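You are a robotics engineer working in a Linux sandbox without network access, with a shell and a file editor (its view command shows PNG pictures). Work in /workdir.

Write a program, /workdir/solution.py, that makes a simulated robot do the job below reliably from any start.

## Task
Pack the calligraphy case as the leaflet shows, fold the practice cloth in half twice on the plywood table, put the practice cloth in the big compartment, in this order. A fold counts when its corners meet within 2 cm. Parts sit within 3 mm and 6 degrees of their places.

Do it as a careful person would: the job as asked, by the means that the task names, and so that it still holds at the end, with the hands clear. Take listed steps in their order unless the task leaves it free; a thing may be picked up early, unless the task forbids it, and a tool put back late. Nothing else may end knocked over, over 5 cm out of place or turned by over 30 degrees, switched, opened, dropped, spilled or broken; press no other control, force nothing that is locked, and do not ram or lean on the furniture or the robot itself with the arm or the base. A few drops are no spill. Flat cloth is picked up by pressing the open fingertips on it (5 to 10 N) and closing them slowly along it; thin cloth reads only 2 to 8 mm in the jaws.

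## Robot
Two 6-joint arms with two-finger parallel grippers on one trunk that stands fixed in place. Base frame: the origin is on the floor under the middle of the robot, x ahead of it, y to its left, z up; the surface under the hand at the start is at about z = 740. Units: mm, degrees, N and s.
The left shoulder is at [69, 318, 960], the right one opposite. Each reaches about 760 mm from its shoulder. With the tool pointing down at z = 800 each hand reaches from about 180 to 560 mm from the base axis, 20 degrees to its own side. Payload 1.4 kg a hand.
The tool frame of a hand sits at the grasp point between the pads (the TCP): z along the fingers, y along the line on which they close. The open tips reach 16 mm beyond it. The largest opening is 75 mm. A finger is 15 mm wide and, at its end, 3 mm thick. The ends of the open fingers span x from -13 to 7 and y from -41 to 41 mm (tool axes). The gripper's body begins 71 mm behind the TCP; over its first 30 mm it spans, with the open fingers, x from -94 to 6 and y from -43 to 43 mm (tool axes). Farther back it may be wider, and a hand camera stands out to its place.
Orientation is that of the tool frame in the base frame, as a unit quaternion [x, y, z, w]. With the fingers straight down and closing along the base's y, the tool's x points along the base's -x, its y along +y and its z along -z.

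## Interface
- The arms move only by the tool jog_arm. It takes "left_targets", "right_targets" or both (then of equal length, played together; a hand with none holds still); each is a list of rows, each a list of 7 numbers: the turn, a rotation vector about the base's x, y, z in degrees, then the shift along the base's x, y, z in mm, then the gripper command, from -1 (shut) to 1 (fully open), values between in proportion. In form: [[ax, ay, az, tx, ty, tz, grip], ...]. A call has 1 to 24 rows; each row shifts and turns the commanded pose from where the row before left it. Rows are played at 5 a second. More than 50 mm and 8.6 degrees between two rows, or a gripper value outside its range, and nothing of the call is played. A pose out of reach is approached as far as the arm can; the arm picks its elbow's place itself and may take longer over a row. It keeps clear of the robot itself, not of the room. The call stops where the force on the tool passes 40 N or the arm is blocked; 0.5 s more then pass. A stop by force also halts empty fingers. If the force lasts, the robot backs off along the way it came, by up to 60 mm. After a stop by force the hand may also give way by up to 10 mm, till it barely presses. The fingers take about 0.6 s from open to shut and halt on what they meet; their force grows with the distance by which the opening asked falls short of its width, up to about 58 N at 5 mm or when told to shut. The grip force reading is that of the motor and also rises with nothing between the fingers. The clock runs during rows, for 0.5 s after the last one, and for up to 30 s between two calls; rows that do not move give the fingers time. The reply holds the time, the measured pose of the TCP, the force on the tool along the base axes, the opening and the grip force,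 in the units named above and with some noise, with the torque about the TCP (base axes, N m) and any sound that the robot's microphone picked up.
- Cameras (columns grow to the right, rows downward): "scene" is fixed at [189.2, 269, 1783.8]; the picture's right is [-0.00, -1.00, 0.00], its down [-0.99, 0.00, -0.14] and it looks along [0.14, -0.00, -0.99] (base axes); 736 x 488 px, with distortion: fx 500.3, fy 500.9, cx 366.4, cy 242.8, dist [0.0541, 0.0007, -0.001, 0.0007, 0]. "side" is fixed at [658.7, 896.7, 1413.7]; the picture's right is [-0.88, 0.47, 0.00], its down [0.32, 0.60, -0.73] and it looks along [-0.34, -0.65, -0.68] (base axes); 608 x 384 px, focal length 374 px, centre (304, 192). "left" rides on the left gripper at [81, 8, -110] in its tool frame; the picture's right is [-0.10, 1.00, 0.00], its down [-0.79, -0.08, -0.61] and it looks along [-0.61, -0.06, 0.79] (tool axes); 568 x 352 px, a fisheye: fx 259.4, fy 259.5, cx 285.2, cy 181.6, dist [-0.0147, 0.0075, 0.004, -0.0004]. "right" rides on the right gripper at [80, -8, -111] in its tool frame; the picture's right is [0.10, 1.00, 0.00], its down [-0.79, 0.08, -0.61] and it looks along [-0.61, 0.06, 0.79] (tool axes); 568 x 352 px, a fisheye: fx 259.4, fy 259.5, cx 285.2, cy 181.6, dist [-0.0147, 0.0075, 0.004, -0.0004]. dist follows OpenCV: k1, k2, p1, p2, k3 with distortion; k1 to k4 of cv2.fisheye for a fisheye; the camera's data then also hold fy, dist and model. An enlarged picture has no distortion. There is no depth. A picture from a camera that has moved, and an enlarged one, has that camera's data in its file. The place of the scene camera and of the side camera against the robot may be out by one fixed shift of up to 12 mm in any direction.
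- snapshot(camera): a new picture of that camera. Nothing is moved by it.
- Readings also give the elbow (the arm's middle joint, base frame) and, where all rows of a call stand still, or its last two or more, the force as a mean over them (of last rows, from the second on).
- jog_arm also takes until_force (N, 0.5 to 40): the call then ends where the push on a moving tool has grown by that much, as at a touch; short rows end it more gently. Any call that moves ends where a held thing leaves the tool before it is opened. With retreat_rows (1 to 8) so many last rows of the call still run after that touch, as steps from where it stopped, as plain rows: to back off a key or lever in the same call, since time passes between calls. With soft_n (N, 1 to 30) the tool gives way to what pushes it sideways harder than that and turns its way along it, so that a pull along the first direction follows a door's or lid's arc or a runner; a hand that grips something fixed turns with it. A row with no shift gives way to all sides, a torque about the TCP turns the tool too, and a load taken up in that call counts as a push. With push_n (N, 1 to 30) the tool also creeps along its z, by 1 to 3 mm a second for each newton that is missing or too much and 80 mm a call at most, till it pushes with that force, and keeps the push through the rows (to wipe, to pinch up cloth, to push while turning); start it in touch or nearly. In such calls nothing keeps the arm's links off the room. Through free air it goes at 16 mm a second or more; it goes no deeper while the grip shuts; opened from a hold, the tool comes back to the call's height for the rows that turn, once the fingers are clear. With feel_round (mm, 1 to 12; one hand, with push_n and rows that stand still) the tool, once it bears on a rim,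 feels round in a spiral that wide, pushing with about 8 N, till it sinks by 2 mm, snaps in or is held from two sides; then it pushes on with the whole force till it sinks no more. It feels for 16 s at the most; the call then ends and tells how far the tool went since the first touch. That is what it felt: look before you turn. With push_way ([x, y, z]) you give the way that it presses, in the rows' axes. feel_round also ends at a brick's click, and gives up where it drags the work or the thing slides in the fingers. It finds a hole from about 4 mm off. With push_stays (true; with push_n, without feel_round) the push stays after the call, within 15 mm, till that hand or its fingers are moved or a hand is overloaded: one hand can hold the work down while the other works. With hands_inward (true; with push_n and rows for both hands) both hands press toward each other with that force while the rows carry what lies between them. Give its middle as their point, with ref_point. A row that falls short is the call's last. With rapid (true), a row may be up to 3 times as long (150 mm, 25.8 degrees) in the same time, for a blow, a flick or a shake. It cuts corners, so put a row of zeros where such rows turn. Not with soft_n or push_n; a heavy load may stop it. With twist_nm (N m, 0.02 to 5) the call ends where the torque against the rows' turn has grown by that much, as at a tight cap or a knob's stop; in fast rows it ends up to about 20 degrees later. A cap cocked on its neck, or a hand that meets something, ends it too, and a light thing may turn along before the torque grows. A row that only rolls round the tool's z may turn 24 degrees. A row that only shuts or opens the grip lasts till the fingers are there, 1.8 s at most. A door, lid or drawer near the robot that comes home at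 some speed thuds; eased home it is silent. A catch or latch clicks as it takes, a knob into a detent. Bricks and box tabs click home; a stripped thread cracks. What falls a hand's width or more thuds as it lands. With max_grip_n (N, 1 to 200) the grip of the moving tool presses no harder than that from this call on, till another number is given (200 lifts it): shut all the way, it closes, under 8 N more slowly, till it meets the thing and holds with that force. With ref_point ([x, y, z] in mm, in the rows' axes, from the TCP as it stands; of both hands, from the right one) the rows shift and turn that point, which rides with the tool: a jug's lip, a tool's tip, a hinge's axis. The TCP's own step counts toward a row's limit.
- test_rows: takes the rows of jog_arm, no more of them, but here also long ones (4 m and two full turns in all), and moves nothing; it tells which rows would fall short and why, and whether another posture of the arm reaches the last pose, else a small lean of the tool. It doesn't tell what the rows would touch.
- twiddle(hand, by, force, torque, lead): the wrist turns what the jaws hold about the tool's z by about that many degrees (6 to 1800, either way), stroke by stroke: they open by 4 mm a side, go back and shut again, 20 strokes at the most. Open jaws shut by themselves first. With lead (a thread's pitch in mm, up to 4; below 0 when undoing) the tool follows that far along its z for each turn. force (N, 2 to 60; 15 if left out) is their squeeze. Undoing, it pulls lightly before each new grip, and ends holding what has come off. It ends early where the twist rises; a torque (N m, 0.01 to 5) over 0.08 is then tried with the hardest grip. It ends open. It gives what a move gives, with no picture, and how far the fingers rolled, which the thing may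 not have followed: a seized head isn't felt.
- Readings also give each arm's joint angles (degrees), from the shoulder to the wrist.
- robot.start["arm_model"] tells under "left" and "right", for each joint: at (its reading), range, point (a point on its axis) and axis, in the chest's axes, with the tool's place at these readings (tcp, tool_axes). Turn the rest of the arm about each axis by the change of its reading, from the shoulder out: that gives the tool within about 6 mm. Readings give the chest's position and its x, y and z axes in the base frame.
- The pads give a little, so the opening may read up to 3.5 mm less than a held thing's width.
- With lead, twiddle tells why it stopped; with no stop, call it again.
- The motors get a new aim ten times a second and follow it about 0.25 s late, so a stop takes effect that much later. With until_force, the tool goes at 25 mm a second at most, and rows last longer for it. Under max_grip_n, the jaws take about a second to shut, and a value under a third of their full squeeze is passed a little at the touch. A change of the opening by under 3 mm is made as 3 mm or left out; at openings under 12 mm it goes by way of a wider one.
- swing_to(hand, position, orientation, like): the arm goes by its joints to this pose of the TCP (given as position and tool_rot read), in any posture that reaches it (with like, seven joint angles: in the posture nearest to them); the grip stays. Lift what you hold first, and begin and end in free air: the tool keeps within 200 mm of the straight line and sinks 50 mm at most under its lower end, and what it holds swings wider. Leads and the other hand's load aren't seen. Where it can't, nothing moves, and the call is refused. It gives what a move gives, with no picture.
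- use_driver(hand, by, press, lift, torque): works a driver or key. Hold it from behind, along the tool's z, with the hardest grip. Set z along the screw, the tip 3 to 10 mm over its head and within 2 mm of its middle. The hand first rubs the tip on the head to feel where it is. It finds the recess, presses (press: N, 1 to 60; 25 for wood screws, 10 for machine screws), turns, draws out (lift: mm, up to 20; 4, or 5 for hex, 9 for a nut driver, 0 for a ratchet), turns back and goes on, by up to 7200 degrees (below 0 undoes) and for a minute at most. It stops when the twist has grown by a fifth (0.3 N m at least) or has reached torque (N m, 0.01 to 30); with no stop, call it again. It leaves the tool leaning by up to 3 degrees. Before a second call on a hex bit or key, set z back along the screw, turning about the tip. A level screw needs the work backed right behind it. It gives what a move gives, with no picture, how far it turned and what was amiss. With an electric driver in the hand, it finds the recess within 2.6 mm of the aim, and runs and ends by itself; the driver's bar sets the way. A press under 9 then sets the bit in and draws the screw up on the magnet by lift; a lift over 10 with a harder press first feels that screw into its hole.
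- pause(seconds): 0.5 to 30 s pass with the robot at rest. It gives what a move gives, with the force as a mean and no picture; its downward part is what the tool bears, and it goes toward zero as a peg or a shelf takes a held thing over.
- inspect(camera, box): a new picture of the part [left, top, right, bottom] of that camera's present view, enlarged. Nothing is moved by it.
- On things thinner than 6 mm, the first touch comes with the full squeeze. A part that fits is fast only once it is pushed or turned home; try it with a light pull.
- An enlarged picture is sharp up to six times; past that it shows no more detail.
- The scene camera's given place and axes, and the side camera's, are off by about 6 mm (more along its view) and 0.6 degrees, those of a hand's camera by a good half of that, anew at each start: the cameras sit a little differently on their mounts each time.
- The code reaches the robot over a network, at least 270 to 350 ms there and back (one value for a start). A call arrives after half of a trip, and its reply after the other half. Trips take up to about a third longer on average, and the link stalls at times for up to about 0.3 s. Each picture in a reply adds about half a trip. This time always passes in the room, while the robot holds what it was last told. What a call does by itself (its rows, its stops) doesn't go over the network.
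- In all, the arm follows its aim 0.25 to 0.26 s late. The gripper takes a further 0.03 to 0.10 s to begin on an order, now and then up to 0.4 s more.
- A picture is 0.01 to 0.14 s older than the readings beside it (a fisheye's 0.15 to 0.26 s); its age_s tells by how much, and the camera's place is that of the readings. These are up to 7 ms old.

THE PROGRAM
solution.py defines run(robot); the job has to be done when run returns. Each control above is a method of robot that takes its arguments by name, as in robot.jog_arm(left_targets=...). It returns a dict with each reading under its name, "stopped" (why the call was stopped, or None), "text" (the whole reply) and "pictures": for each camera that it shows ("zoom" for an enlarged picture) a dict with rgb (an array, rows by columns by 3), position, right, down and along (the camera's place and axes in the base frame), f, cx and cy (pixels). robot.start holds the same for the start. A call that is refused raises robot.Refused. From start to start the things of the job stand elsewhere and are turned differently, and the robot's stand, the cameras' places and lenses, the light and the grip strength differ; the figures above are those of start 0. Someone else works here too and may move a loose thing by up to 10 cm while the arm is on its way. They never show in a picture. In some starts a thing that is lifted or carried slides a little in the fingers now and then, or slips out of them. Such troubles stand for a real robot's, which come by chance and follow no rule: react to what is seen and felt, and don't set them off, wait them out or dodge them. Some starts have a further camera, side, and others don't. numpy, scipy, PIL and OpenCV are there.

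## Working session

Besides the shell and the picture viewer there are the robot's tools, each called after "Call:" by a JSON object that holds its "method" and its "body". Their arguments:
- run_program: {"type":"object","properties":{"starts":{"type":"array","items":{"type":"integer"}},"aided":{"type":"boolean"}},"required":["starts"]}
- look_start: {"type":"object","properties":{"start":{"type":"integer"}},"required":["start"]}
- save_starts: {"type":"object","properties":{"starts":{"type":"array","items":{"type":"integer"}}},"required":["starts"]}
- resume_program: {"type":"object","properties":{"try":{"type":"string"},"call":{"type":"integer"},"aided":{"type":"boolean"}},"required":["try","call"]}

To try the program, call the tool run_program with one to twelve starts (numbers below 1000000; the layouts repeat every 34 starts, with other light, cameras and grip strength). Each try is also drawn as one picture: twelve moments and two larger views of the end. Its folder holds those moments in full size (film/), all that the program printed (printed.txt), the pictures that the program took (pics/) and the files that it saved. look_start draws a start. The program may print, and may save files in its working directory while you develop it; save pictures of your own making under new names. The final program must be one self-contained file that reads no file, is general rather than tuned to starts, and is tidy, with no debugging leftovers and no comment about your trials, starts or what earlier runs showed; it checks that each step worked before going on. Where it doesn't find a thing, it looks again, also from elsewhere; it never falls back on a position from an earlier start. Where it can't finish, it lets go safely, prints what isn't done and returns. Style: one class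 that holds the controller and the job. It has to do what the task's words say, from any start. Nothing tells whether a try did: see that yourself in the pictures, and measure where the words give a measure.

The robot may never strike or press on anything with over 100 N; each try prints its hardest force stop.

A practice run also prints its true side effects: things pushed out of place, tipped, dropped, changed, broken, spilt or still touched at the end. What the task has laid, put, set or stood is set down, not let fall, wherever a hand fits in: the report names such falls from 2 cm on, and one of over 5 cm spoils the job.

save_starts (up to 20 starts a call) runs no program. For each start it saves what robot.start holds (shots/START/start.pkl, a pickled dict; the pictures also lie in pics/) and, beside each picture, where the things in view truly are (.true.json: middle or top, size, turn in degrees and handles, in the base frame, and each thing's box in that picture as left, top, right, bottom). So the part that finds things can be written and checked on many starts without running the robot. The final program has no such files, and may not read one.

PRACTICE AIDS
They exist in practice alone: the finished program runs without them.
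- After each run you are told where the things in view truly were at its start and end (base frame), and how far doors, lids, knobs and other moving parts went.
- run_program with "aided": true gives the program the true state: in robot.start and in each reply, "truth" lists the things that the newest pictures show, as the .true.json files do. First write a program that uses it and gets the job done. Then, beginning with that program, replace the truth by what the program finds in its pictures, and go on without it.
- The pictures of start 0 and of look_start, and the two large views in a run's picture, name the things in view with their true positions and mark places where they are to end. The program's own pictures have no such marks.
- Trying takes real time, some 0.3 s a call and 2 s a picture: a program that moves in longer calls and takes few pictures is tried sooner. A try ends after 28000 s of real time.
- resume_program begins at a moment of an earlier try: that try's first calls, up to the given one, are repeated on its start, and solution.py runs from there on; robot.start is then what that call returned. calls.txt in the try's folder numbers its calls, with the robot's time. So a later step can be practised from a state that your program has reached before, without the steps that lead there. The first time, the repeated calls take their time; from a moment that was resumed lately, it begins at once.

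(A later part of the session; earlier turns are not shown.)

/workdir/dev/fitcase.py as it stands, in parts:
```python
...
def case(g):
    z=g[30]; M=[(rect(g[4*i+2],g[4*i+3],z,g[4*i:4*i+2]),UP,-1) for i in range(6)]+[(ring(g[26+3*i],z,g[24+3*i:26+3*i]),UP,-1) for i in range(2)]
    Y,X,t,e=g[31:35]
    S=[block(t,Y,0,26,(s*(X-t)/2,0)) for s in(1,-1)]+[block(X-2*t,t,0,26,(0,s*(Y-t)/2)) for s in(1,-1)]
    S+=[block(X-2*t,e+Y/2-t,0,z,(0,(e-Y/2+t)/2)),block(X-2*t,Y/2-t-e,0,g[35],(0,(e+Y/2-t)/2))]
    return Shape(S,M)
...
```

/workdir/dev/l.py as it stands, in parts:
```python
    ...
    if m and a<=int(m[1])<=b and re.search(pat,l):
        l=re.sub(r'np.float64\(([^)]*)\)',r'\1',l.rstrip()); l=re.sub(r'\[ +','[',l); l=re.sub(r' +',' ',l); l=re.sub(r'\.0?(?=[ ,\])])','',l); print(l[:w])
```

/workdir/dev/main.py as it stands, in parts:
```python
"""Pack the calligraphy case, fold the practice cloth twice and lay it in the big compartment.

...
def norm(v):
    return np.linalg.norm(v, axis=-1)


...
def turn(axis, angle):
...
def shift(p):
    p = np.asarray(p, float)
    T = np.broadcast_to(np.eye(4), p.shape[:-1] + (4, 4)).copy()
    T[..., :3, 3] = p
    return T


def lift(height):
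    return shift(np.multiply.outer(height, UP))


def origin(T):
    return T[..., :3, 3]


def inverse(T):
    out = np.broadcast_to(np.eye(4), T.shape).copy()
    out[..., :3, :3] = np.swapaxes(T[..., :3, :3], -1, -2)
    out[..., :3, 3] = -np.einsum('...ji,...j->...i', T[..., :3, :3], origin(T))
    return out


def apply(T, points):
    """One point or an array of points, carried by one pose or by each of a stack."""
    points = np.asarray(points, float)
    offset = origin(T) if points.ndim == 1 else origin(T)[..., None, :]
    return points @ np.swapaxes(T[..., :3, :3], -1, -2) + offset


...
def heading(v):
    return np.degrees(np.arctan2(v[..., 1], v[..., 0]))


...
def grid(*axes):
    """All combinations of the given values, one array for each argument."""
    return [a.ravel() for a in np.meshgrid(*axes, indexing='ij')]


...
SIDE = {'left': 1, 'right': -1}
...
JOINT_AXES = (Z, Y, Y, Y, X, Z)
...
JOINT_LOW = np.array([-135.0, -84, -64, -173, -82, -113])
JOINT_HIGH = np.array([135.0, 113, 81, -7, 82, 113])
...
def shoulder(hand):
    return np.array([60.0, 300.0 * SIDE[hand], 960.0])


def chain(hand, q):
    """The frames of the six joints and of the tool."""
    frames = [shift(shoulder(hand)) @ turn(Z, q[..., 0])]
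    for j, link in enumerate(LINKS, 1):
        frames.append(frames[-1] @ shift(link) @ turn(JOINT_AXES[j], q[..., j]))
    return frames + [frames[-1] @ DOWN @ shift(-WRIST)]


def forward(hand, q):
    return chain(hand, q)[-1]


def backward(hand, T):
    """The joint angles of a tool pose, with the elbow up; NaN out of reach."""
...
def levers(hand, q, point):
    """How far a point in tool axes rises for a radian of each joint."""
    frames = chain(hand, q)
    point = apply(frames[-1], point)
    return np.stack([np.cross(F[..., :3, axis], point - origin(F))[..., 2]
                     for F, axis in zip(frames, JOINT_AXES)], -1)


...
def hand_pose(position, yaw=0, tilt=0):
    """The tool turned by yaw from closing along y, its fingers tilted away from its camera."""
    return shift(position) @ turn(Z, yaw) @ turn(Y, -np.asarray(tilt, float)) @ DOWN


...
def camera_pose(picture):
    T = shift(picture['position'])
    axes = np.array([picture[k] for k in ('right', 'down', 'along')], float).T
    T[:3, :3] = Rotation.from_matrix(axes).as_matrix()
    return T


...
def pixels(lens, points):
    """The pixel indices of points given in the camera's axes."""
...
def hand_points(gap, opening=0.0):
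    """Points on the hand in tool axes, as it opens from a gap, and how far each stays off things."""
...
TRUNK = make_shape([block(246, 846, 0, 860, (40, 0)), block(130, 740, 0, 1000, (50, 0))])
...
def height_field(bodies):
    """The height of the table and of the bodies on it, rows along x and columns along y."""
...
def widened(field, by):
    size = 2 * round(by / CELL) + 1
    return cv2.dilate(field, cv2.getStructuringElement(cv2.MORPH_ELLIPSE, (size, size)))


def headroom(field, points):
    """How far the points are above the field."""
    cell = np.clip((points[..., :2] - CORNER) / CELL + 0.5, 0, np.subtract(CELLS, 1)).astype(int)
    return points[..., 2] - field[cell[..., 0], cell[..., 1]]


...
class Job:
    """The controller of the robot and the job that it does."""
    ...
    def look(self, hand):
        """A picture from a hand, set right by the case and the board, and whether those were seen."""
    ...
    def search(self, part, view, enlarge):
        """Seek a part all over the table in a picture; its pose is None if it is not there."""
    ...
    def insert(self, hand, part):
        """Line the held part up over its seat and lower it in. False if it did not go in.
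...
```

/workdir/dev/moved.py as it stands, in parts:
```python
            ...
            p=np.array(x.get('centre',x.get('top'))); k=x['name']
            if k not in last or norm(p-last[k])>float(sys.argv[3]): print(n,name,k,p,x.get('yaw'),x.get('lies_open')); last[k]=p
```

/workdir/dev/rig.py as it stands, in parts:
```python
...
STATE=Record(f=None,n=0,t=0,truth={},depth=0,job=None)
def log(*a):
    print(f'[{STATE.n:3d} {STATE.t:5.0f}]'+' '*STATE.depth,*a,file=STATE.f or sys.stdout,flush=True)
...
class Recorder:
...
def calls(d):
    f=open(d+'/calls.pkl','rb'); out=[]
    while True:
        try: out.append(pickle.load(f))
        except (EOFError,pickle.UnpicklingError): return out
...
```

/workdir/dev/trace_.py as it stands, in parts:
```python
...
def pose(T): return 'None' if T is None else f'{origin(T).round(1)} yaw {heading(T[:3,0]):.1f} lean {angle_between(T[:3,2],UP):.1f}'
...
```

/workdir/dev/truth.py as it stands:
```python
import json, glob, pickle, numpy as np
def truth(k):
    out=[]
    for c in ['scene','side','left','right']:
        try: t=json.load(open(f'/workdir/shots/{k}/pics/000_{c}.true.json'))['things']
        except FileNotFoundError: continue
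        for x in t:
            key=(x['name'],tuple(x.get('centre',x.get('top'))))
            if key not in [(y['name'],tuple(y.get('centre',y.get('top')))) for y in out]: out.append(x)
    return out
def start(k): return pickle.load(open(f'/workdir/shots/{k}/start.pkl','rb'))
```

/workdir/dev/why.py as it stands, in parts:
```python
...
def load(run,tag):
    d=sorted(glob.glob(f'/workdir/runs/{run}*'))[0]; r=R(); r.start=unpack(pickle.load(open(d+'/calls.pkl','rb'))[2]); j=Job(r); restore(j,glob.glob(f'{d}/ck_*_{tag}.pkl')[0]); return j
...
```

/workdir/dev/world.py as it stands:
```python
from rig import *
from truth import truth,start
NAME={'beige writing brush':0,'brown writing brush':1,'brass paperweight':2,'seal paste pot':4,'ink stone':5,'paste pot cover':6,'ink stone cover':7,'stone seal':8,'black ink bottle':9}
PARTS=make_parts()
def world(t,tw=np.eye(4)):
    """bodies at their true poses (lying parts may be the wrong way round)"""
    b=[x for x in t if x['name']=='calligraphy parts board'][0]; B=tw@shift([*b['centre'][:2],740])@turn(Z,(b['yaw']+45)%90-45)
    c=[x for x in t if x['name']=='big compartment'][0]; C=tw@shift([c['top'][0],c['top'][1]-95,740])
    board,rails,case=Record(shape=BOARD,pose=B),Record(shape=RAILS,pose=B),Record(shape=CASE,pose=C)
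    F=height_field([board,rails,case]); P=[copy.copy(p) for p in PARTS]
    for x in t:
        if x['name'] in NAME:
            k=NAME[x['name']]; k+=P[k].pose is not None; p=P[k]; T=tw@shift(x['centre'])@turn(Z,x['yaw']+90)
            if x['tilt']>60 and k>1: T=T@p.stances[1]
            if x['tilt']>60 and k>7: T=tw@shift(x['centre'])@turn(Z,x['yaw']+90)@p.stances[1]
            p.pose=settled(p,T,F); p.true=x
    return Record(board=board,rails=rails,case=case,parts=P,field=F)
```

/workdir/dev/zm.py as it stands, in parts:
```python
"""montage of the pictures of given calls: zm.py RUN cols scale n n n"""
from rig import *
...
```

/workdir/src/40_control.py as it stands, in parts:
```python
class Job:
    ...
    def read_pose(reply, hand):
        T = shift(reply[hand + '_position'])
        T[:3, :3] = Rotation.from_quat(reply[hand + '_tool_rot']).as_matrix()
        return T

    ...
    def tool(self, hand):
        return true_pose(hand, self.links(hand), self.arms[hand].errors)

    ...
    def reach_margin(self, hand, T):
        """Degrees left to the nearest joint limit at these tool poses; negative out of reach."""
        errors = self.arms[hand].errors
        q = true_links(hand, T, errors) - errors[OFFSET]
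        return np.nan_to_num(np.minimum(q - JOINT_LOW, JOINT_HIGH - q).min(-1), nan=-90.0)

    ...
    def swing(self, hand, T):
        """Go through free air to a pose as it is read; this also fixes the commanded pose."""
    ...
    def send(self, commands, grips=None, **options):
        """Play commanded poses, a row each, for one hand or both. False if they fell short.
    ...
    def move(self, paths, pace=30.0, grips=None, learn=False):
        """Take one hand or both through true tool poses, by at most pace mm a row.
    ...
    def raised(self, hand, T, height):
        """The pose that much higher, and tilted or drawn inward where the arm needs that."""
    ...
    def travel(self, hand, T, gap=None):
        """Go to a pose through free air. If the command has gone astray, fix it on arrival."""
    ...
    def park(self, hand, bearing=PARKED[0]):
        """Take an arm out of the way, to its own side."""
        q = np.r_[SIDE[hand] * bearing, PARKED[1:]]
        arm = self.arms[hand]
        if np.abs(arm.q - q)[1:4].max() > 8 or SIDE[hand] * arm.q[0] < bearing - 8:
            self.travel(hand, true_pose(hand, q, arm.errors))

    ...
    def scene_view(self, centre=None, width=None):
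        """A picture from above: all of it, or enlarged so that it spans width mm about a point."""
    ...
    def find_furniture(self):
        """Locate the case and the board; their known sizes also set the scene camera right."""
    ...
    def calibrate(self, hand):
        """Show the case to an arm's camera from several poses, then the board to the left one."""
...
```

View /workdir/view/a.png

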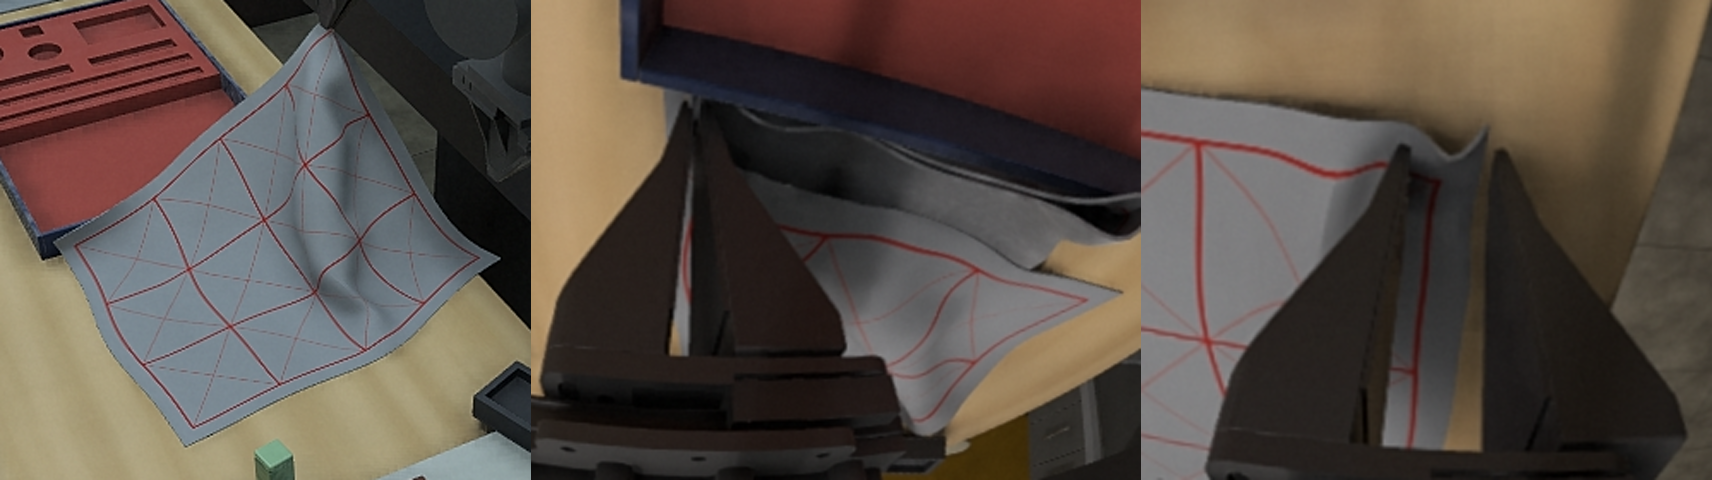

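View /workdir/view/b.png

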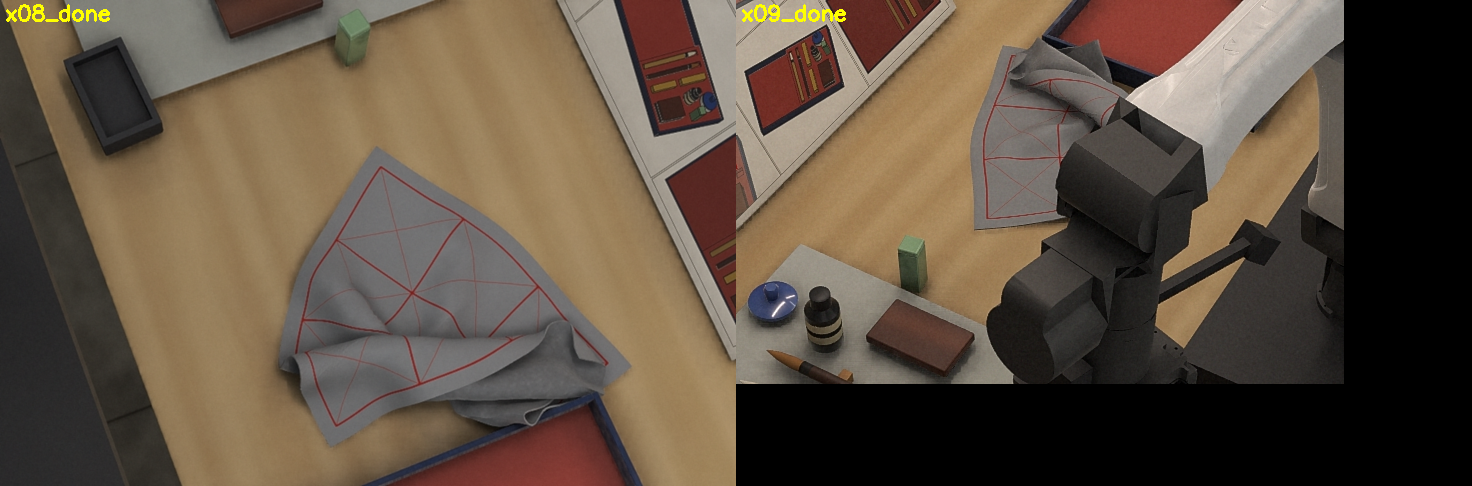

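```bash
cd /workdir; cat > dev/t35.py <<'E'
from rig import *
for run in sys.argv[1:]:
    import glob
    f=open(glob.glob(f'/workdir/runs/{run}*')[0]+'/calls.pkl','rb'); cmd={}; D={h:[] for h in SIDE}
    while True:
        try: name,kw,r=pickle.load(f)
        except Exception: break
        if isinstance(r,str) or 'left_position' not in r: continue
        if name=='swing_to':
            T=shift(kw['position']); T[:3,:3]=Rotation.from_quat(kw['orientation']).as_matrix(); cmd[kw['hand']]=T
        if name=='jog_arm':
            for h in SIDE:
                if h+'_targets' in kw and h in cmd:
                    T=cmd[h].copy()
                    for row in kw[h+'_targets']:
                        T[:3,:3]=Rotation.from_rotvec(row[:3],degrees=True).as_matrix()@T[:3,:3]; T[:3,3]+=row[3:6]
                    cmd[h]=T
                    if r['stopped'] or 'out of reach' in r['text'] or 'push_n' in kw: cmd.pop(h); continue
                    P=Job.read_pose(r,h); q=backward(h,P); lead=backward(h,T)-q; F=np.array(r.get(h+'_mean force',r[h+'_contact_force'])); Tq=np.array(r[h+'_ft_torque'])
                    fr=chain(h,q); tau=[a[:3,k]@(np.cross((origin(P)-origin(a))/1000,F)+Tq) for a,k in zip(fr,JOINT_AXES)]
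                    D[h].append(np.r_[lead,tau])
            if r['stopped']: cmd={}
    for h in SIDE:
        d=np.array(D[h]); d=d[np.isfinite(d).all(1)]
        print(run,h,len(d),[np.polyfit(np.radians(d[:,j]),d[:,6+j],1).round(2).tolist() for j in range(6)],[round(np.corrcoef(d[:,j],d[:,6+j])[0,1],2) for j in range(6)])
E
cd dev; python t35.py 016_start35 018_start0 018_start13 | sed 's/np.float64//g'
```

```text
016_start35 left 15 [[-28.22, 0.01], [-19.05, -0.43], [-121.17, -0.2], [3.75, -0.18], [1.94, -0.04], [-11.2, 0.02]] [(-0.45), (-0.29), (-0.72), (0.02), (0.23), (-0.47)]
016_start35 right 4 [[-53.8, 0.07], [-35.31, 0.03], [-42.17, 0.1], [-18.48, 0.04], [-7.09, -0.03], [-1.27, 0.05]] [(-0.97), (-0.95), (-0.99), (-0.69), (-0.57), (-0.53)]
018_start0 left 35 [[-28.55, -0.01], [-39.04, 0.08], [-75.34, 0.33], [16.94, 0.49], [-16.5, 0.01], [-9.83, 0.02]] [(-0.18), (-0.74), (-0.7), (0.36), (-0.59), (-0.57)]
018_start0 right 1 [[-8.09, 0.02], [-29.38, 0.41], [-23.88, 0.37], [-4.97, -0.04], [-3.43, -0.03], [-0.57, 0.01]] [(nan), (nan), (nan), (nan), (nan), (nan)]
018_start13 left 14 [[-43.06, -0.02], [-22.99, 0.63], [-94.53, 0.67], [31.68, 0.85], [-6.27, 0.0], [-11.29, 0.1]] [(-0.75), (-0.45), (-0.8), (0.26), (-0.56), (-0.67)]
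018_start13 right 1 [[12.95, 0.02], [-38.26, 0.51], [-19.2, 0.43], [-3.09, -0.04], [2.57, -0.01], [-2.27, 0.04]] [(nan), (nan), (nan), (nan), (nan), (nan)]/workdir/dev/t35.py:25: RankWarning: Polyfit may be poorly conditioned
  print(run,h,len(d),[np.polyfit(np.radians(d[:,j]),d[:,6+j],1).round(2).tolist() for j in range(6)],[round(np.corrcoef(d[:,j],d[:,6+j])[0,1],2) for j in range(6)])
/workdir/dev/t35.py:25: RankWarning: Polyfit may be poorly conditioned
  print(run,h,len(d),[np.polyfit(np.radians(d[:,j]),d[:,6+j],1).round(2).tolist() for j in range(6)],[round(np.corrcoef(d[:,j],d[:,6+j])[0,1],2) for j in range(6)])
/workdir/dev/t35.py:25: RankWarning: Polyfit may be poorly conditioned
  print(run,h,len(d),[np.polyfit(np.radians(d[:,j]),d[:,6+j],1).round(2).tolist() for j in range(6)],[round(np.corrcoef(d[:,j],d[:,6+j])[0,1],2) for j in range(6)])
/workdir/dev/t35.py:25: RankWarning: Polyfit may be poorly conditioned
  print(run,h,len(d),[np.polyfit(np.radians(d[:,j]),d[:,6+j],1).round(2).tolist() for j in range(6)],[round(np.corrcoef(d[:,j],d[:,6+j])[0,1],2) for j in range(6)])
/workdir/dev/t35.py:25: RankWarning: Polyfit may be poorly conditioned
  print(run,h,len(d),[np.polyfit(np.radians(d[:,j]),d[:,6+j],1).round(2).tolist() for j in range(6)],[round(np.corrcoef(d[:,j],d[:,6+j])[0,1],2) for j in range(6)])
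/workdir/dev/t35.py:25: RankWarning: Polyfit may be poorly conditioned
  print(run,h,len(d),[np.polyfit(np.radians(d[:,j]),d[:,6+j],1).round(2).tolist() for j in range(6)],[round(np.corrcoef(d[:,j],d[:,6+j])[0,1],2) for j in range(6)])
numpy/lib/_function_base_impl.py:3057: RuntimeWarning: Degrees of freedom <= 0 for slice
  c = cov(x, y, rowvar, dtype=dtype)
numpy/lib/_function_base_impl.py:2914: RuntimeWarning: divide by zero encountered in divide
  c *= np.true_divide(1, fact)
numpy/lib/_function_base_impl.py:2914: RuntimeWarning: invalid value encountered in multiply
  c *= np.true_divide(1, fact)
/workdir/dev/t35.py:25: RankWarning: Polyfit may be poorly conditioned
  print(run,h,len(d),[np.polyfit(np.radians(d[:,j]),d[:,6+j],1).round(2).tolist() for j in range(6)],[round(np.corrcoef(d[:,j],d[:,6+j])[0,1],2) for j in range(6)])
/workdir/dev/t35.py:25: RankWarning: Polyfit may be poorly conditioned
  print(run,h,len(d),[np.polyfit(np.radians(d[:,j]),d[:,6+j],1).round(2).tolist() for j in range(6)],[round(np.corrcoef(d[:,j],d[:,6+j])[0,1],2) for j in range(6)])
/workdir/dev/t35.py:25: RankWarning: Polyfit may be poorly conditioned
  print(run,h,len(d),[np.polyfit(np.radians(d[:,j]),d[:,6+j],1).round(2).tolist() for j in range(6)],[round(np.corrcoef(d[:,j],d[:,6+j])[0,1],2) for j in range(6)])
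/workdir/dev/t35.py:25: RankWarning: Polyfit may be poorly conditioned
  print(run,h,len(d),[np.polyfit(np.radians(d[:,j]),d[:,6+j],1).round(2).tolist() for j in range(6)],[round(np.corrcoef(d[:,j],d[:,6+j])[0,1],2) for j in range(6)])
/workdir/dev/t35.py:25: RankWarning: Polyfit may be poorly conditioned
  print(run,h,len(d),[np.polyfit(np.radians(d[:,j]),d[:,6+j],1).round(2).tolist() for j in range(6)],[round(np.corrcoef(d[:,j],d[:,6+j])[0,1],2) for j in range(6)])
/workdir/dev/t35.py:25: RankWarning: Polyfit may be poorly conditioned
  print(run,h,len(d),[np.polyfit(np.radians(d[:,j]),d[:,6+j],1).round(2).tolist() for j in range(6)],[round(np.corrcoef(d[:,j],d[:,6+j])[0,1],2) for j in range(6)])
```

```bash
cd /workdir; cat > dev/t36.py <<'E'
from rig import *
BALLS=np.array([(0,0,0,22),(-22,0,-38,36),(-44,0,-92,62),(81,0,-110,24),(40,0,-105,14)],float)
def balls(hand,T):
    F=chain(hand,backward(hand,T)); e,b,w=(origin(F[k]) for k in(2,3,4))
    P=np.concatenate([np.stack([e+t*(b-e) for t in(0,.25,.5,.75,1)]+[w],-2),apply(T,BALLS[:,:3])],-2)
    return P,np.r_[55,45,45,45,55,55,BALLS[:,3]]
def margin(hand,T):
    q=backward(hand,T); return np.nan_to_num(np.minimum(q-JOINT_LOW,JOINT_HIGH-q).min(-1),nan=-90)
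def tip(point,yaw,tilt):
    T=hand_pose(np.zeros(3),yaw,tilt); return shift(point)@lift(5.6*np.abs(T[...,2,0]))@T@lift(-16)
spin,tilt=grid((90,-90),np.arange(-40,41,5))
field=height_field([Record(shape=TRUNK,pose=np.eye(4))]); pts,keep=hand_points(40)
def options(hand,C,y,level=True):
    T=C@tip((0,y,1),spin,tilt)
    m=np.minimum(margin(hand,T),margin(hand,lift(30)@T))
    room=headroom(widened(field,14),apply(T,pts))[:,pts[:,2]<-50].min(1)
    cost=np.where((m>3)&(room>10),(tilt/12)**2+np.maximum(0,10-m),np.inf)
    return T,cost
def pair(C,half):
    best=(np.inf,)
    for s in(1,-1):
        (TL,cl),(TR,cr)=options('left',C,s*half),options('right',C,-s*half)
        PL,r=balls('left',TL); PR,_=balls('right',TR)
        d=(norm(PL[:,None,:,None]-PR[None,:,None,:])-r[:,None]-r).min((2,3))
        c=cl[:,None]+cr+np.where(d>15,np.maximum(0,40-d)/3,np.inf); c=np.nan_to_num(c,nan=np.inf,posinf=np.inf); i,j=np.unravel_index(c.argmin(),c.shape)
        if c[i,j]<best[0]: best=(c[i,j],s,spin[i],tilt[i],spin[j],tilt[j],round(d[i,j]))
    return best
if __name__=='__main__':
  for xn,yl in [(190,214),(190,314),(190,364),(190,412),(240,214),(240,314),(240,364),(240,414),(290,264),(290,364),(340,314)]:
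    cx,cy=xn+174,yl-145; print((xn,yl),'fold1',np.round(pair(shift((cx,cy,740))@turn(Z,-1.4),125),0))
    for th in (0,-30,-45,-60,-75,-90,30,60):
        hx,hy=(86*abs(np.cos(np.radians(th)))+137*abs(np.sin(np.radians(th))),86*abs(np.sin(np.radians(th)))+137*abs(np.cos(np.radians(th))))
        res=[]
        for x in np.arange(xn-30+hx,xn+330-hx,25):
            y=cy-171+hy+10
            res.append((pair(shift((x,y,740))@turn(Z,th+90),70),x,y))
        b=min(res,key=lambda r:r[0][0]); print('   ',th,np.round(b[0],0),round(b[1]),round(b[2]))
E
cd dev; python t36.py
```

```text
(190, 214) fold1 [ 0.  1. 90.  0. 90.  0. 40.]
    0 [inf] 246 45
    -30 [inf] 303 70
    -45 [  9.   1. -90.  15. -90. -30.  37.] 343 66
    -60 [  9.   1. -90.  15. -90. -30.  37.] 322 51
    -75 [  9.   1. -90.  15. -90. -30.  37.] 315 27
    -90 [ 11.   1. -90.  25.  90.  30.  38.] 297 -6
    30 [ 15.  -1. -90. -25. -90.  10.  16.] 353 70
    60 [  9.  -1. -90. -30. -90.  15.  37.] 322 51
(190, 314) fold1 [ 0.  1. 90.  0. 90.  0. 40.]
    0 [ 22.  -1. -90.  -5. -90.  40.  17.] 421 145
    -30 [inf] 303 170
    -45 [ 11.   1. -90.   5. -90. -35.  33.] 318 166
    -60 [  9.   1. -90.  15. -90. -30.  37.] 322 151
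    -75 [  9.   1.  90. -30.  90.  15.  37.] 315 127
    -90 [  9.   1.  90. -30.  90.  15.  37.] 297 94
    30 [ 14.  -1. -90. -25. -90.  10.  16.] 353 170
    60 [  9.  -1. -90. -30. -90.  15.  37.] 322 151
(190, 364) fold1 [ 0.  1. 90.  0. 90.  5. 49.]
    0 [ 19.  -1. -90. -10.  90. -25.  15.] 396 195
    -30 [inf] 303 220
    -45 [inf] 318 216
    -60 [  9.   1. -90.  15. -90. -30.  37.] 347 201
    -75 [  9.   1.  90. -30.  90.  15.  37.] 315 177
    -90 [  9.   1.  90. -30.  90.  15.  37.] 297 144
    30 [inf] 303 220
    60 [  9.  -1. -90. -30. -90.  15.  37.] 322 201
(190, 412) fold1 [ 2.  1. 90.  0. 90. 15. 69.]
    0 [inf] 246 243
    -30 [inf] 303 268
    -45 [inf] 318 264
    -60 [ 12.   1.  90. -15. -90. -30.  40.] 347 249
    -75 [  9.   1.  90. -30.  90.  15.  37.] 315 225
    -90 [  9.   1.  90. -30.  90.  15.  37.] 297 192
    30 [inf] 303 268
    60 [  9.  -1. -90. -30. -90.  15.  37.] 322 249
(240, 214) fold1 [ 0.  1. 90.  0. 90.  0. 40.]
    0 [inf] 296 45
    -30 [ 22.   1. -90.  30.  90.  15.  17.] 378 70
    -45 [  9.   1. -90.  15. -90. -30.  37.] 368 66
    -60 [  9.   1. -90.  15. -90. -30.  37.] 372 51
    -75 [  9.   1. -90.  15. -90. -30.  37.] 365 27
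    -90 [ 11.   1. -90.  25.  90.  30.  38.] 347 -6
    30 [ 12.  -1. -90. -20. -90.  30.  40.] 378 70
    60 [  9.  -1. -90. -30. -90.  15.  37.] 372 51
(240, 314) fold1 [ 0.  1. 90.  0. 90.  5. 49.]
    0 [ 22.  -1. -90.  -5. -90.  40.  17.] 421 145
    -30 [inf] 353 170
    -45 [inf] 368 166
    -60 [  9.   1. -90.  15. -90. -30.  37.] 372 151
    -75 [  9.   1.  90. -30.  90.  15.  37.] 365 127
    -90 [  9.   1.  90. -30.  90.  15.  37.] 347 94
    30 [ 10.  -1. -90. -20. -90.  30.  40.] 378 170
    60 [  9.  -1. -90. -30. -90.  15.  37.] 372 151
(240, 364) fold1 [ 2.  1. 90.  0. 90. 15. 69.]
    0 [ 19.  -1. -90. -10.  90. -25.  15.] 396 195
    -30 [inf] 353 220
    -45 [inf] 368 216
    -60 [  9.   1. -90.  15. -90. -30.  37.] 372 201
    -75 [  9.   1.  90. -30.  90.  15.  37.] 365 177
    -90 [  9.   1.  90. -30.  90.  15.  37.] 347 144
    30 [ 10.  -1. -90. -20. -90.  30.  40.] 378 220
    60 [  9.  -1. -90. -30. -90.  15.  37.] 372 201
(240, 414) fold1 [ 4.  1. 90.  0. 90. 25. 89.]
    0 [inf] 296 245
    -30 [inf] 353 270
    -45 [inf] 368 266
    -60 [inf] 372 251
    -75 [  9.   1.  90. -25.  90.  25.  44.] 365 227
    -90 [  9.   1.  90. -30.  90.  15.  37.] 347 194
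    30 [ 12.  -1. -90. -15. -90.  30.  27.] 378 270
    60 [  9.  -1. -90. -25. -90.  25.  44.] 372 251
(290, 264) fold1 [ 0.  1. 90.  0. 90.  5. 49.]
    0 [inf] 346 95
    -30 [inf] 403 120
    -45 [inf] 418 116
    -60 [  9.   1. -90.  15. -90. -30.  37.] 422 101
    -75 [  9.   1. -90.  15. -90. -30.  37.] 415 77
    -90 [  9.   1.  90. -30.  90.  15.  37.] 397 44
    30 [ 12.  -1. -90. -15. -90.  35.  37.] 403 120
    60 [  9.  -1. -90. -30. -90.  15.  37.] 422 101
(290, 364) fold1 [ 4.  1. 90.  0. 90. 25. 89.]
    0 [ 19.  -1. -90. -10.  90. -25.  15.] 396 195
    -30 [inf] 403 220
    -45 [inf] 418 216
    -60 [inf] 422 201
    -75 [  9.   1.  90. -25.  90.  25.  44.] 415 177
    -90 [  9.   1.  90. -30.  90.  15.  37.] 397 144
    30 [ 11.  -1. -90. -15. -90.  35.  37.] 403 220
    60 [  9.  -1. -90. -25. -90.  25.  44.] 422 201
(340, 314) fold1 [ 6.  1. 90.  0. 90. 30. 99.]
    0 [ 22.  -1. -90.  -5. -90.  40.  17.] 421 145
    -30 [inf] 453 170
    -45 [inf] 468 166
    -60 [inf] 472 151
    -75 [  9.   1. -90.  10. -90. -35.  41.] 490 127
    -90 [  9.   1.  90. -30.  90.  15.  37.] 447 94
    30 [ 17.  -1. -90.  -5. -90.  40.  22.] 453 170
    60 [ 10.  -1. -90. -20. -90.  30.  40.] 472 151
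```

```bash
cd /workdir/dev; cat > lab.py <<'E'
from trace_ import *
import re
def start_number(): return int(re.search(r'start(\d+)',os.getcwd()).group(1))
BALLS=np.array([(0,0,0,22),(-22,0,-38,36),(-44,0,-92,62),(81,0,-110,24),(40,0,-105,14)],float)
def balls(hand,T):
    F=chain(hand,backward(hand,T)); e,b,w=(origin(F[k]) for k in(2,3,4))
    P=np.concatenate([np.stack([e+t*(b-e) for t in(0,.25,.5,.75,1)]+[w],-2),apply(T,BALLS[:,:3])],-2)
    return P,np.r_[55,45,45,45,55,55,BALLS[:,3]]
def tip(point,yaw,tilt):
    T=hand_pose(np.zeros(3),yaw,tilt); return shift(point)@lift(5.6*np.abs(T[...,2,0]))@T@lift(-16)
TILTS=np.arange(-40,41,5)
class Lab(Job):
    shots=0
    def setup(s):
        for hand in SIDE: s.swing(hand, forward(hand, PARKED * [SIDE[hand], 1, 1, 1, 1, 1]))
        s.find_furniture()
        c=s.true('calligraphy case',s.robot.start['truth']); 
        s.tw=s.case.pose@inverse(shift([*c['centre'][:2],740])) if c else s.case.pose@inverse(shift([*(np.array(s.true('big compartment')['top'][:2])-(0,95)),740]))
        for h in ('right','left'): s.calibrate(h); s.park(h,20)
    def true(s,name,t=None):
        x=[x for x in (t or STATE.truth) if x['name']==name]; return x[0] if x else None
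    def corners(s): return apply(s.tw,s.true('practice cloth')['own_corners'])
    def shot(s,tag,centre=None,width=600,cam='scene'):
        if cam=='scene': p=s.scene_view(centre,width).picture
        elif cam=='side':
            if 'side' not in s.robot.start['pictures']: return
            L=s.robot.start['pictures']['side']; X_=apply(inverse(camera_pose(L)),centre); size=np.array(L['rgb'].shape[1::-1]); box=size*min(1,width*L['f']/X_[2]/size[0]); c=np.clip(pixels(L,X_)-box/2,0,size-box)
            p=s.robot.inspect(camera='side',box=np.r_[c,c+box].astype(int).tolist())['pictures']['zoom']
        else: p=s.robot.snapshot(camera=cam)['pictures'][cam]
        cv2.imwrite(f'x{s.shots:02d}_{tag}.png',p['rgb'][:,:,::-1]); s.shots+=1
        c=s.true('practice cloth')
        if c and cam in('scene','left'): log('CLOTH',tag,s.corners().round().astype(int).tolist(),c.get('lies_open'),c['top_z'])
    def note(s,r): s.last=r; return Job.note(s,r)
    def options(s,hand,C,y,field,level):
        spin,tilt=grid((90,-90),TILTS); T=C@tip((0,y,0),spin,tilt); extra=0
        if not level:
            bearing=turn(Z,heading(apply(C,(0,y,0))-shoulder(hand))); lean=np.array([0,8,16,24,-10,-20]); P=shift(apply(C,(0,y,0)))@bearing
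            T=(P@turn(Y,-lean)@inverse(P))[:,None]@T; extra=(lean[:,None]/8)**2
        else: T=T[None]
        pts,keep=hand_points(40); pts=pts[pts[:,2]<-50]
        m=np.minimum(s.reach_margin(hand,T),s.reach_margin(hand,lift(15)@T)); room=headroom(field,apply(T,pts)).min(-1)
        cost=np.where((m>3)&(room>10),(tilt/12)**2+np.maximum(0,10-m)+extra,np.inf); k=cost.argmin(0); n=np.arange(len(spin))
        return T[k,n],cost[k,n]
    def pair(s,C,half,field,level=False):
        """cost[spinL,spinR], poses"""
        (TL,cl),(TR,cr)=s.options('left',C,half,field,level),s.options('right',C,-half,field,level)
        PL,r=balls('left',TL); PR,_=balls('right',TR)
        d=(norm(PL[:,None,:,None]-PR[None,:,None,:])-r[:,None]-r).min((2,3)); n=len(TILTS)
        c=np.nan_to_num(cl[:,None]+cr+np.where(d>15,np.maximum(0,40-d)/3,np.inf),nan=np.inf,posinf=np.inf)
        out={}
        for a in(0,1):
            for b in(0,1):
                cc=c[a*n:a*n+n,b*n:b*n+n]; i,j=np.unravel_index(cc.argmin(),cc.shape); out[a,b]=cc[i,j],{'left':TL[a*n+i],'right':TR[b*n+j]},(TILTS[i],TILTS[j])
        return out
    def field(s): return np.maximum(height_field([s.case,s.board,s.rails,s.leaflet]),widened(height_field([s.trunk]),14))
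    def choreo(s,frames,half):
        F=s.field(); P=[s.pair(C,half,F,k==0) for k,C in enumerate(frames)]
        key=min(P[0],key=lambda k:sum(p[k][0] for p in P))
        return sum(p[key][0] for p in P),[p[key][1] for p in P],(key,[tuple(map(int,p[key][2])) for p in P])
    def press(s,hands,force):
        cmds={}
        for h in hands:
            arm=s.arms[h]; q=backward(h,arm.command); d=-np.degrees(force*levers(h,arm.q,16*UP)/1000/np.array([50,50,50,6.5,6.5,6.5]))
            cmds[h]=forward(h,q+np.array([.25,.5,.75,1,1,1,1])[:,None]*d)
        r=s.send(cmds)
        for h in hands: log('press',h,r,'F',s.last.get(h+'_mean force'),'tip',apply(s.tool(h),16*UP).round(1),'lead',(backward(h,s.arms[h].command)-s.arms[h].q).round(1))
    def fingers(s,hands,gap,rows):
        r=s.send({h:np.repeat(s.arms[h].command[None],rows,0) for h in hands},{h:np.linspace(s.arms[h].grip,gap/37.5-1,rows+1)[1:] for h in hands})
        log('fingers',gap,r,[s.arms[h].gap for h in hands],[apply(s.tool(h),16*UP).round(1) for h in hands]); return r
    def pinch(s,poses,gap,force,rows=7):
        g={h:gap/37.5-1 for h in poses}
        for h,T in poses.items():
            s.travel(h,s.raised(h,T,60),gap); s.look(h)
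        s.move({h:[lift(18)@T,lift(8)@T] for h,T in poses.items()},10,g,learn=True)
        s.move({h:T for h,T in poses.items()},4)
        s.press(poses,force)
        for h in poses: s.shot('press_'+h,cam=h)
        s.fingers(poses,0,rows)
        for h in poses: s.shot('shut_'+h,cam=h)
        s.move({h:[lift(2)@s.tool(h),s.raised(h,s.tool(h),25)] for h in poses},8)
        log('HELD',{h:s.arms[h].gap for h in poses})
        for h in poses: s.shot('up_'+h,cam=h)
def hang_path(C0,C1,side,L):
    a,b=heading(C0[:3,0]),heading(C1[:3,0]); S=C1@shift((side*(L+15),0,0)); H=L+12
    fr=[C0,lift(H/2)@C0,lift(H)@C0]
    for t in np.linspace(0,1,2+int(abs(a-b)/30))[1:]: fr.append(shift(origin(C0)*(1-t)+origin(S)*t+H*UP)@turn(Z,a+(b-a)*t))
    n=len(fr)
    fr+=[C1@shift((side*(L/2+12),0,L/2+6)),C1@shift((side*14,0,10)),C1@shift((0,0,5))]
    return fr,n
E
cat > ../solution.py <<'E'
import sys; sys.path.insert(0,'/workdir/dev')
from lab import *
def fold(j,C0,half,L,cands,gap,force,tag):
    best=min(((*j.choreo(hang_path(C0,C1,side,L)[0],half),C1,side) for C1,side in cands),key=lambda b:b[0])
    cost,poses,info,C1,side=best; n=hang_path(C0,C1,side,L)[1]; log('CHOREO',tag,cost,info,origin(C1).round(),heading(C1[:3,0]),side)
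    j.pinch(poses[0],gap,force)
    j.move({h:[p[h] for p in poses[1:3]] for h in SIDE},14)
    j.shot(tag+'hang',origin(C0)+100*UP,700,'side'); j.shot(tag+'hang',cam='left')
    j.move({h:[p[h] for p in poses[3:n]] for h in SIDE},16)
    j.shot(tag+'turned',origin(C0)+100*UP,700,'side')
    j.move({h:[p[h] for p in poses[n:]] for h in SIDE},10)
    j.shot(tag+'down',cam='left'); j.shot(tag+'down',cam='right')
    j.fingers(SIDE,30,4)
    j.move({h:[j.raised(h,j.tool(h),z) for z in(20,70)] for h in SIDE},14)
    for h in SIDE: j.park(h,40)
    mid=apply(C1,(side*L/2,0,0)); j.shot(tag+'done',mid,560); j.shot(tag+'done',mid,500,'side')
    return C1,side
def run(robot):
    j=Lab(Recorder(robot)); STATE.job=j; j.setup(); v=start_number()//34
    gap,force=[(40,8),(30,8),(50,8)][v%3]
    j.shot('flat',origin(j.case.pose)+(16,359,0),700)
    C=j.corners(); mid=C.mean(0); C0=shift([*mid[:2],741])@turn(Z,-1.2); cx,cy=origin(j.case.pose)[:2]
    cands=[(shift((x,cy+188+45+d,741))@turn(Z,th),-1) for th,d in((-90,0),(-75,25)) for x in np.arange(max(cx-45,350),cx+50,25)]
    C1,side=fold(j,C0,124,171,cands,gap,force,'f1')
    C=j.corners(); e=apply(inverse(C1),C); log('in crease frame',e.round().tolist())
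    C2=C1@shift((e[:,0].mean()-side*84,e[:,1].mean(),2))@turn(Z,90)
    cands=[(shift([x,C2[1,3],741])@turn(Z,0),1) for x in np.arange(max(cx-160,240),cx-50,30)]
    C3,side=fold(j,C2,70,137,cands,gap,force,'f2')
    C=j.corners(); log('FINAL',norm(C[:,None,:2]-C[:,:2]).round().tolist()); print('ok')
E
python - <<'E'
import sys; sys.path.insert(0,'/workdir/dev')
from lab import *
from world import *
class Fake: start=start(0)
for k in (2,7,9,24,30,16,29):
    j=Lab(Fake); W=world(truth(k)); j.case.pose,j.board.pose,j.rails.pose=W.case.pose,W.board.pose,W.board.pose; cx,cy=origin(j.case.pose)[:2]; j.leaflet.pose=shift((cx+190,cy+300,740))
    C0=shift([cx+13,cy+363,741]); t=time.process_time()
    for th,d in((-90,0),(-75,25)):
        for x in np.arange(max(cx-45,350),cx+50,25):
            C1=shift((x,cy+188+45+d,741))@turn(Z,th); r=j.choreo(hang_path(C0,C1,-1,171)[0],124); print(k,th,round(x),round(r[0],1),r[2] if np.isfinite(r[0]) else '')
    print(time.process_time()-t)
E
```

```text
2 -90 353 54.2 ((0, 0), [(0, 5), (0, 10), (0, 15), (10, 15), (10, 10), (10, 15), (10, -5), (0, 0), (-15, -10), (-5, -10)])
2 -90 378 65.6 ((0, 0), [(0, 5), (0, 10), (0, 15), (10, 10), (0, 10), (5, 15), (10, 10), (0, 0), (-10, -5), (-20, -10)])
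2 -90 403 59.2 ((0, 0), [(0, 5), (0, 10), (0, 15), (0, 10), (5, 10), (5, 15), (25, 10), (5, 5), (-5, 0), (-5, 0)])
2 -90 428 52.2 ((0, 0), [(0, 5), (0, 10), (0, 15), (0, 10), (5, 10), (10, 20), (15, 10), (10, 10), (0, 15), (10, 15)])
2 -75 353 32.3 ((0, 0), [(0, 5), (0, 10), (0, 15), (5, 15), (5, 10), (5, -5), (-5, -15), (-15, -10), (-15, -10)])
2 -75 378 inf 
2 -75 403 24.1 ((0, 0), [(0, 5), (0, 10), (0, 15), (10, 10), (10, 10), (10, 0), (-5, 0), (-5, 0), (-5, 5)])
2 -75 428 25.5 ((0, 0), [(0, 5), (0, 10), (0, 15), (10, 10), (5, 15), (5, 0), (5, 5), (0, 10), (5, 15)])
1.434728989
7 -90 350 inf 
7 -90 375 inf 
7 -75 350 inf 
7 -75 375 inf 
0.6198915539999996
9 -90 350 inf 
9 -90 375 inf 
9 -75 350 21.7 ((0, 0), [(-5, 0), (-5, 0), (0, 10), (0, 5), (5, 10), (5, 5), (-10, -10), (-10, -10), (-15, -10)])
9 -75 375 26.2 ((0, 0), [(-5, 0), (-5, 0), (0, 10), (0, 5), (0, 10), (0, 5), (-5, 0), (-10, -5), (-10, -10)])
0.7688052760000001
24 -90 403 66.8 ((0, 0), [(0, 15), (0, 10), (0, 20), (0, 15), (5, 10), (10, 20), (25, 10), (5, 5), (-5, 0), (-5, 0)])
24 -90 428 59.1 ((0, 0), [(0, 15), (0, 10), (0, 20), (0, 15), (10, 15), (10, 20), (15, 10), (10, 10), (0, 15), (10, 15)])
24 -90 453 67.8 ((0, 0), [(0, 15), (0, 10), (0, 20), (5, 15), (10, 15), (15, 20), (20, 15), (15, 15), (15, 25), (15, 20)])
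24 -90 478 79.5 ((0, 0), [(0, 15), (0, 10), (0, 20), (5, 15), (15, 15), (20, 25), (25, 20), (15, 15), (10, 25), (20, 25)])
24 -75 403 30.4 ((0, 0), [(0, 15), (0, 10), (0, 20), (0, 10), (5, 15), (10, 0), (-5, 0), (-5, 0), (-5, 5)])
24 -75 428 31.2 ((0, 0), [(0, 15), (0, 10), (0, 20), (0, 10), (5, 15), (5, 0), (5, 5), (0, 10), (5, 15)])
24 -75 453 34.9 ((0, 0), [(0, 15), (0, 10), (0, 20), (0, 15), (5, 15), (10, 20), (0, 5), (5, 15), (10, 20)])
24 -75 478 40.1 ((0, 0), [(0, 15), (0, 10), (0, 20), (5, 15), (10, 15), (15, 20), (15, 10), (15, 20), (15, 20)])
1.4585395089999995
30 -90 353 inf 
30 -90 378 inf 
30 -90 403 inf 
30 -90 428 80.3 ((0, 0), [(0, 15), (0, 10), (5, 20), (0, 15), (5, 20), (10, 20), (15, 40), (20, 10), (10, 15), (10, 15)])
30 -75 353 inf 
30 -75 378 inf 
30 -75 403 inf 
30 -75 428 inf 
1.5942485920000005
16 -90 453 82.4 ((0, 0), [(0, 30), (0, 20), (0, 20), (15, 20), (15, 20), (15, 25), (20, 15), (15, 15), (15, 25), (15, 20)])
16 -90 478 94.3 ((0, 0), [(0, 30), (0, 20), (0, 20), (15, 20), (20, 20), (20, 25), (25, 20), (15, 15), (10, 25), (20, 25)])
16 -90 503 108.9 ((0, 0), [(0, 30), (0, 20), (0, 20), (15, 20), (20, 20), (25, 20), (20, 25), (15, 5), (15, 30), (20, 25)])
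16 -90 528 130.7 ((0, 0), [(0, 30), (0, 20), (0, 20), (20, 25), (25, 25), (20, 20), (25, 30), (20, 10), (30, 35), (25, 30)])
16 -75 453 47.1 ((0, 0), [(0, 30), (0, 20), (0, 20), (10, 20), (10, 15), (10, 20), (0, 5), (5, 15), (10, 20)])
16 -75 478 52.8 ((0, 0), [(0, 30), (0, 20), (0, 20), (10, 20), (10, 20), (15, 20), (15, 10), (15, 20), (15, 20)])
16 -75 503 65.0 ((0, 0), [(0, 30), (0, 20), (0, 20), (10, 20), (15, 20), (20, 25), (15, 20), (10, 20), (20, 20)])
16 -75 528 74.6 ((0, 0), [(0, 30), (0, 20), (0, 20), (15, 20), (20, 25), (25, 25), (20, 15), (25, 25), (20, 25)])
1.325985320000001
29 -90 353 inf 
29 -90 378 inf 
29 -90 403 inf 
29 -90 428 inf 
29 -75 353 inf 
29 -75 378 inf 
29 -75 403 inf 
29 -75 428 inf 
1.2961892619999986
```

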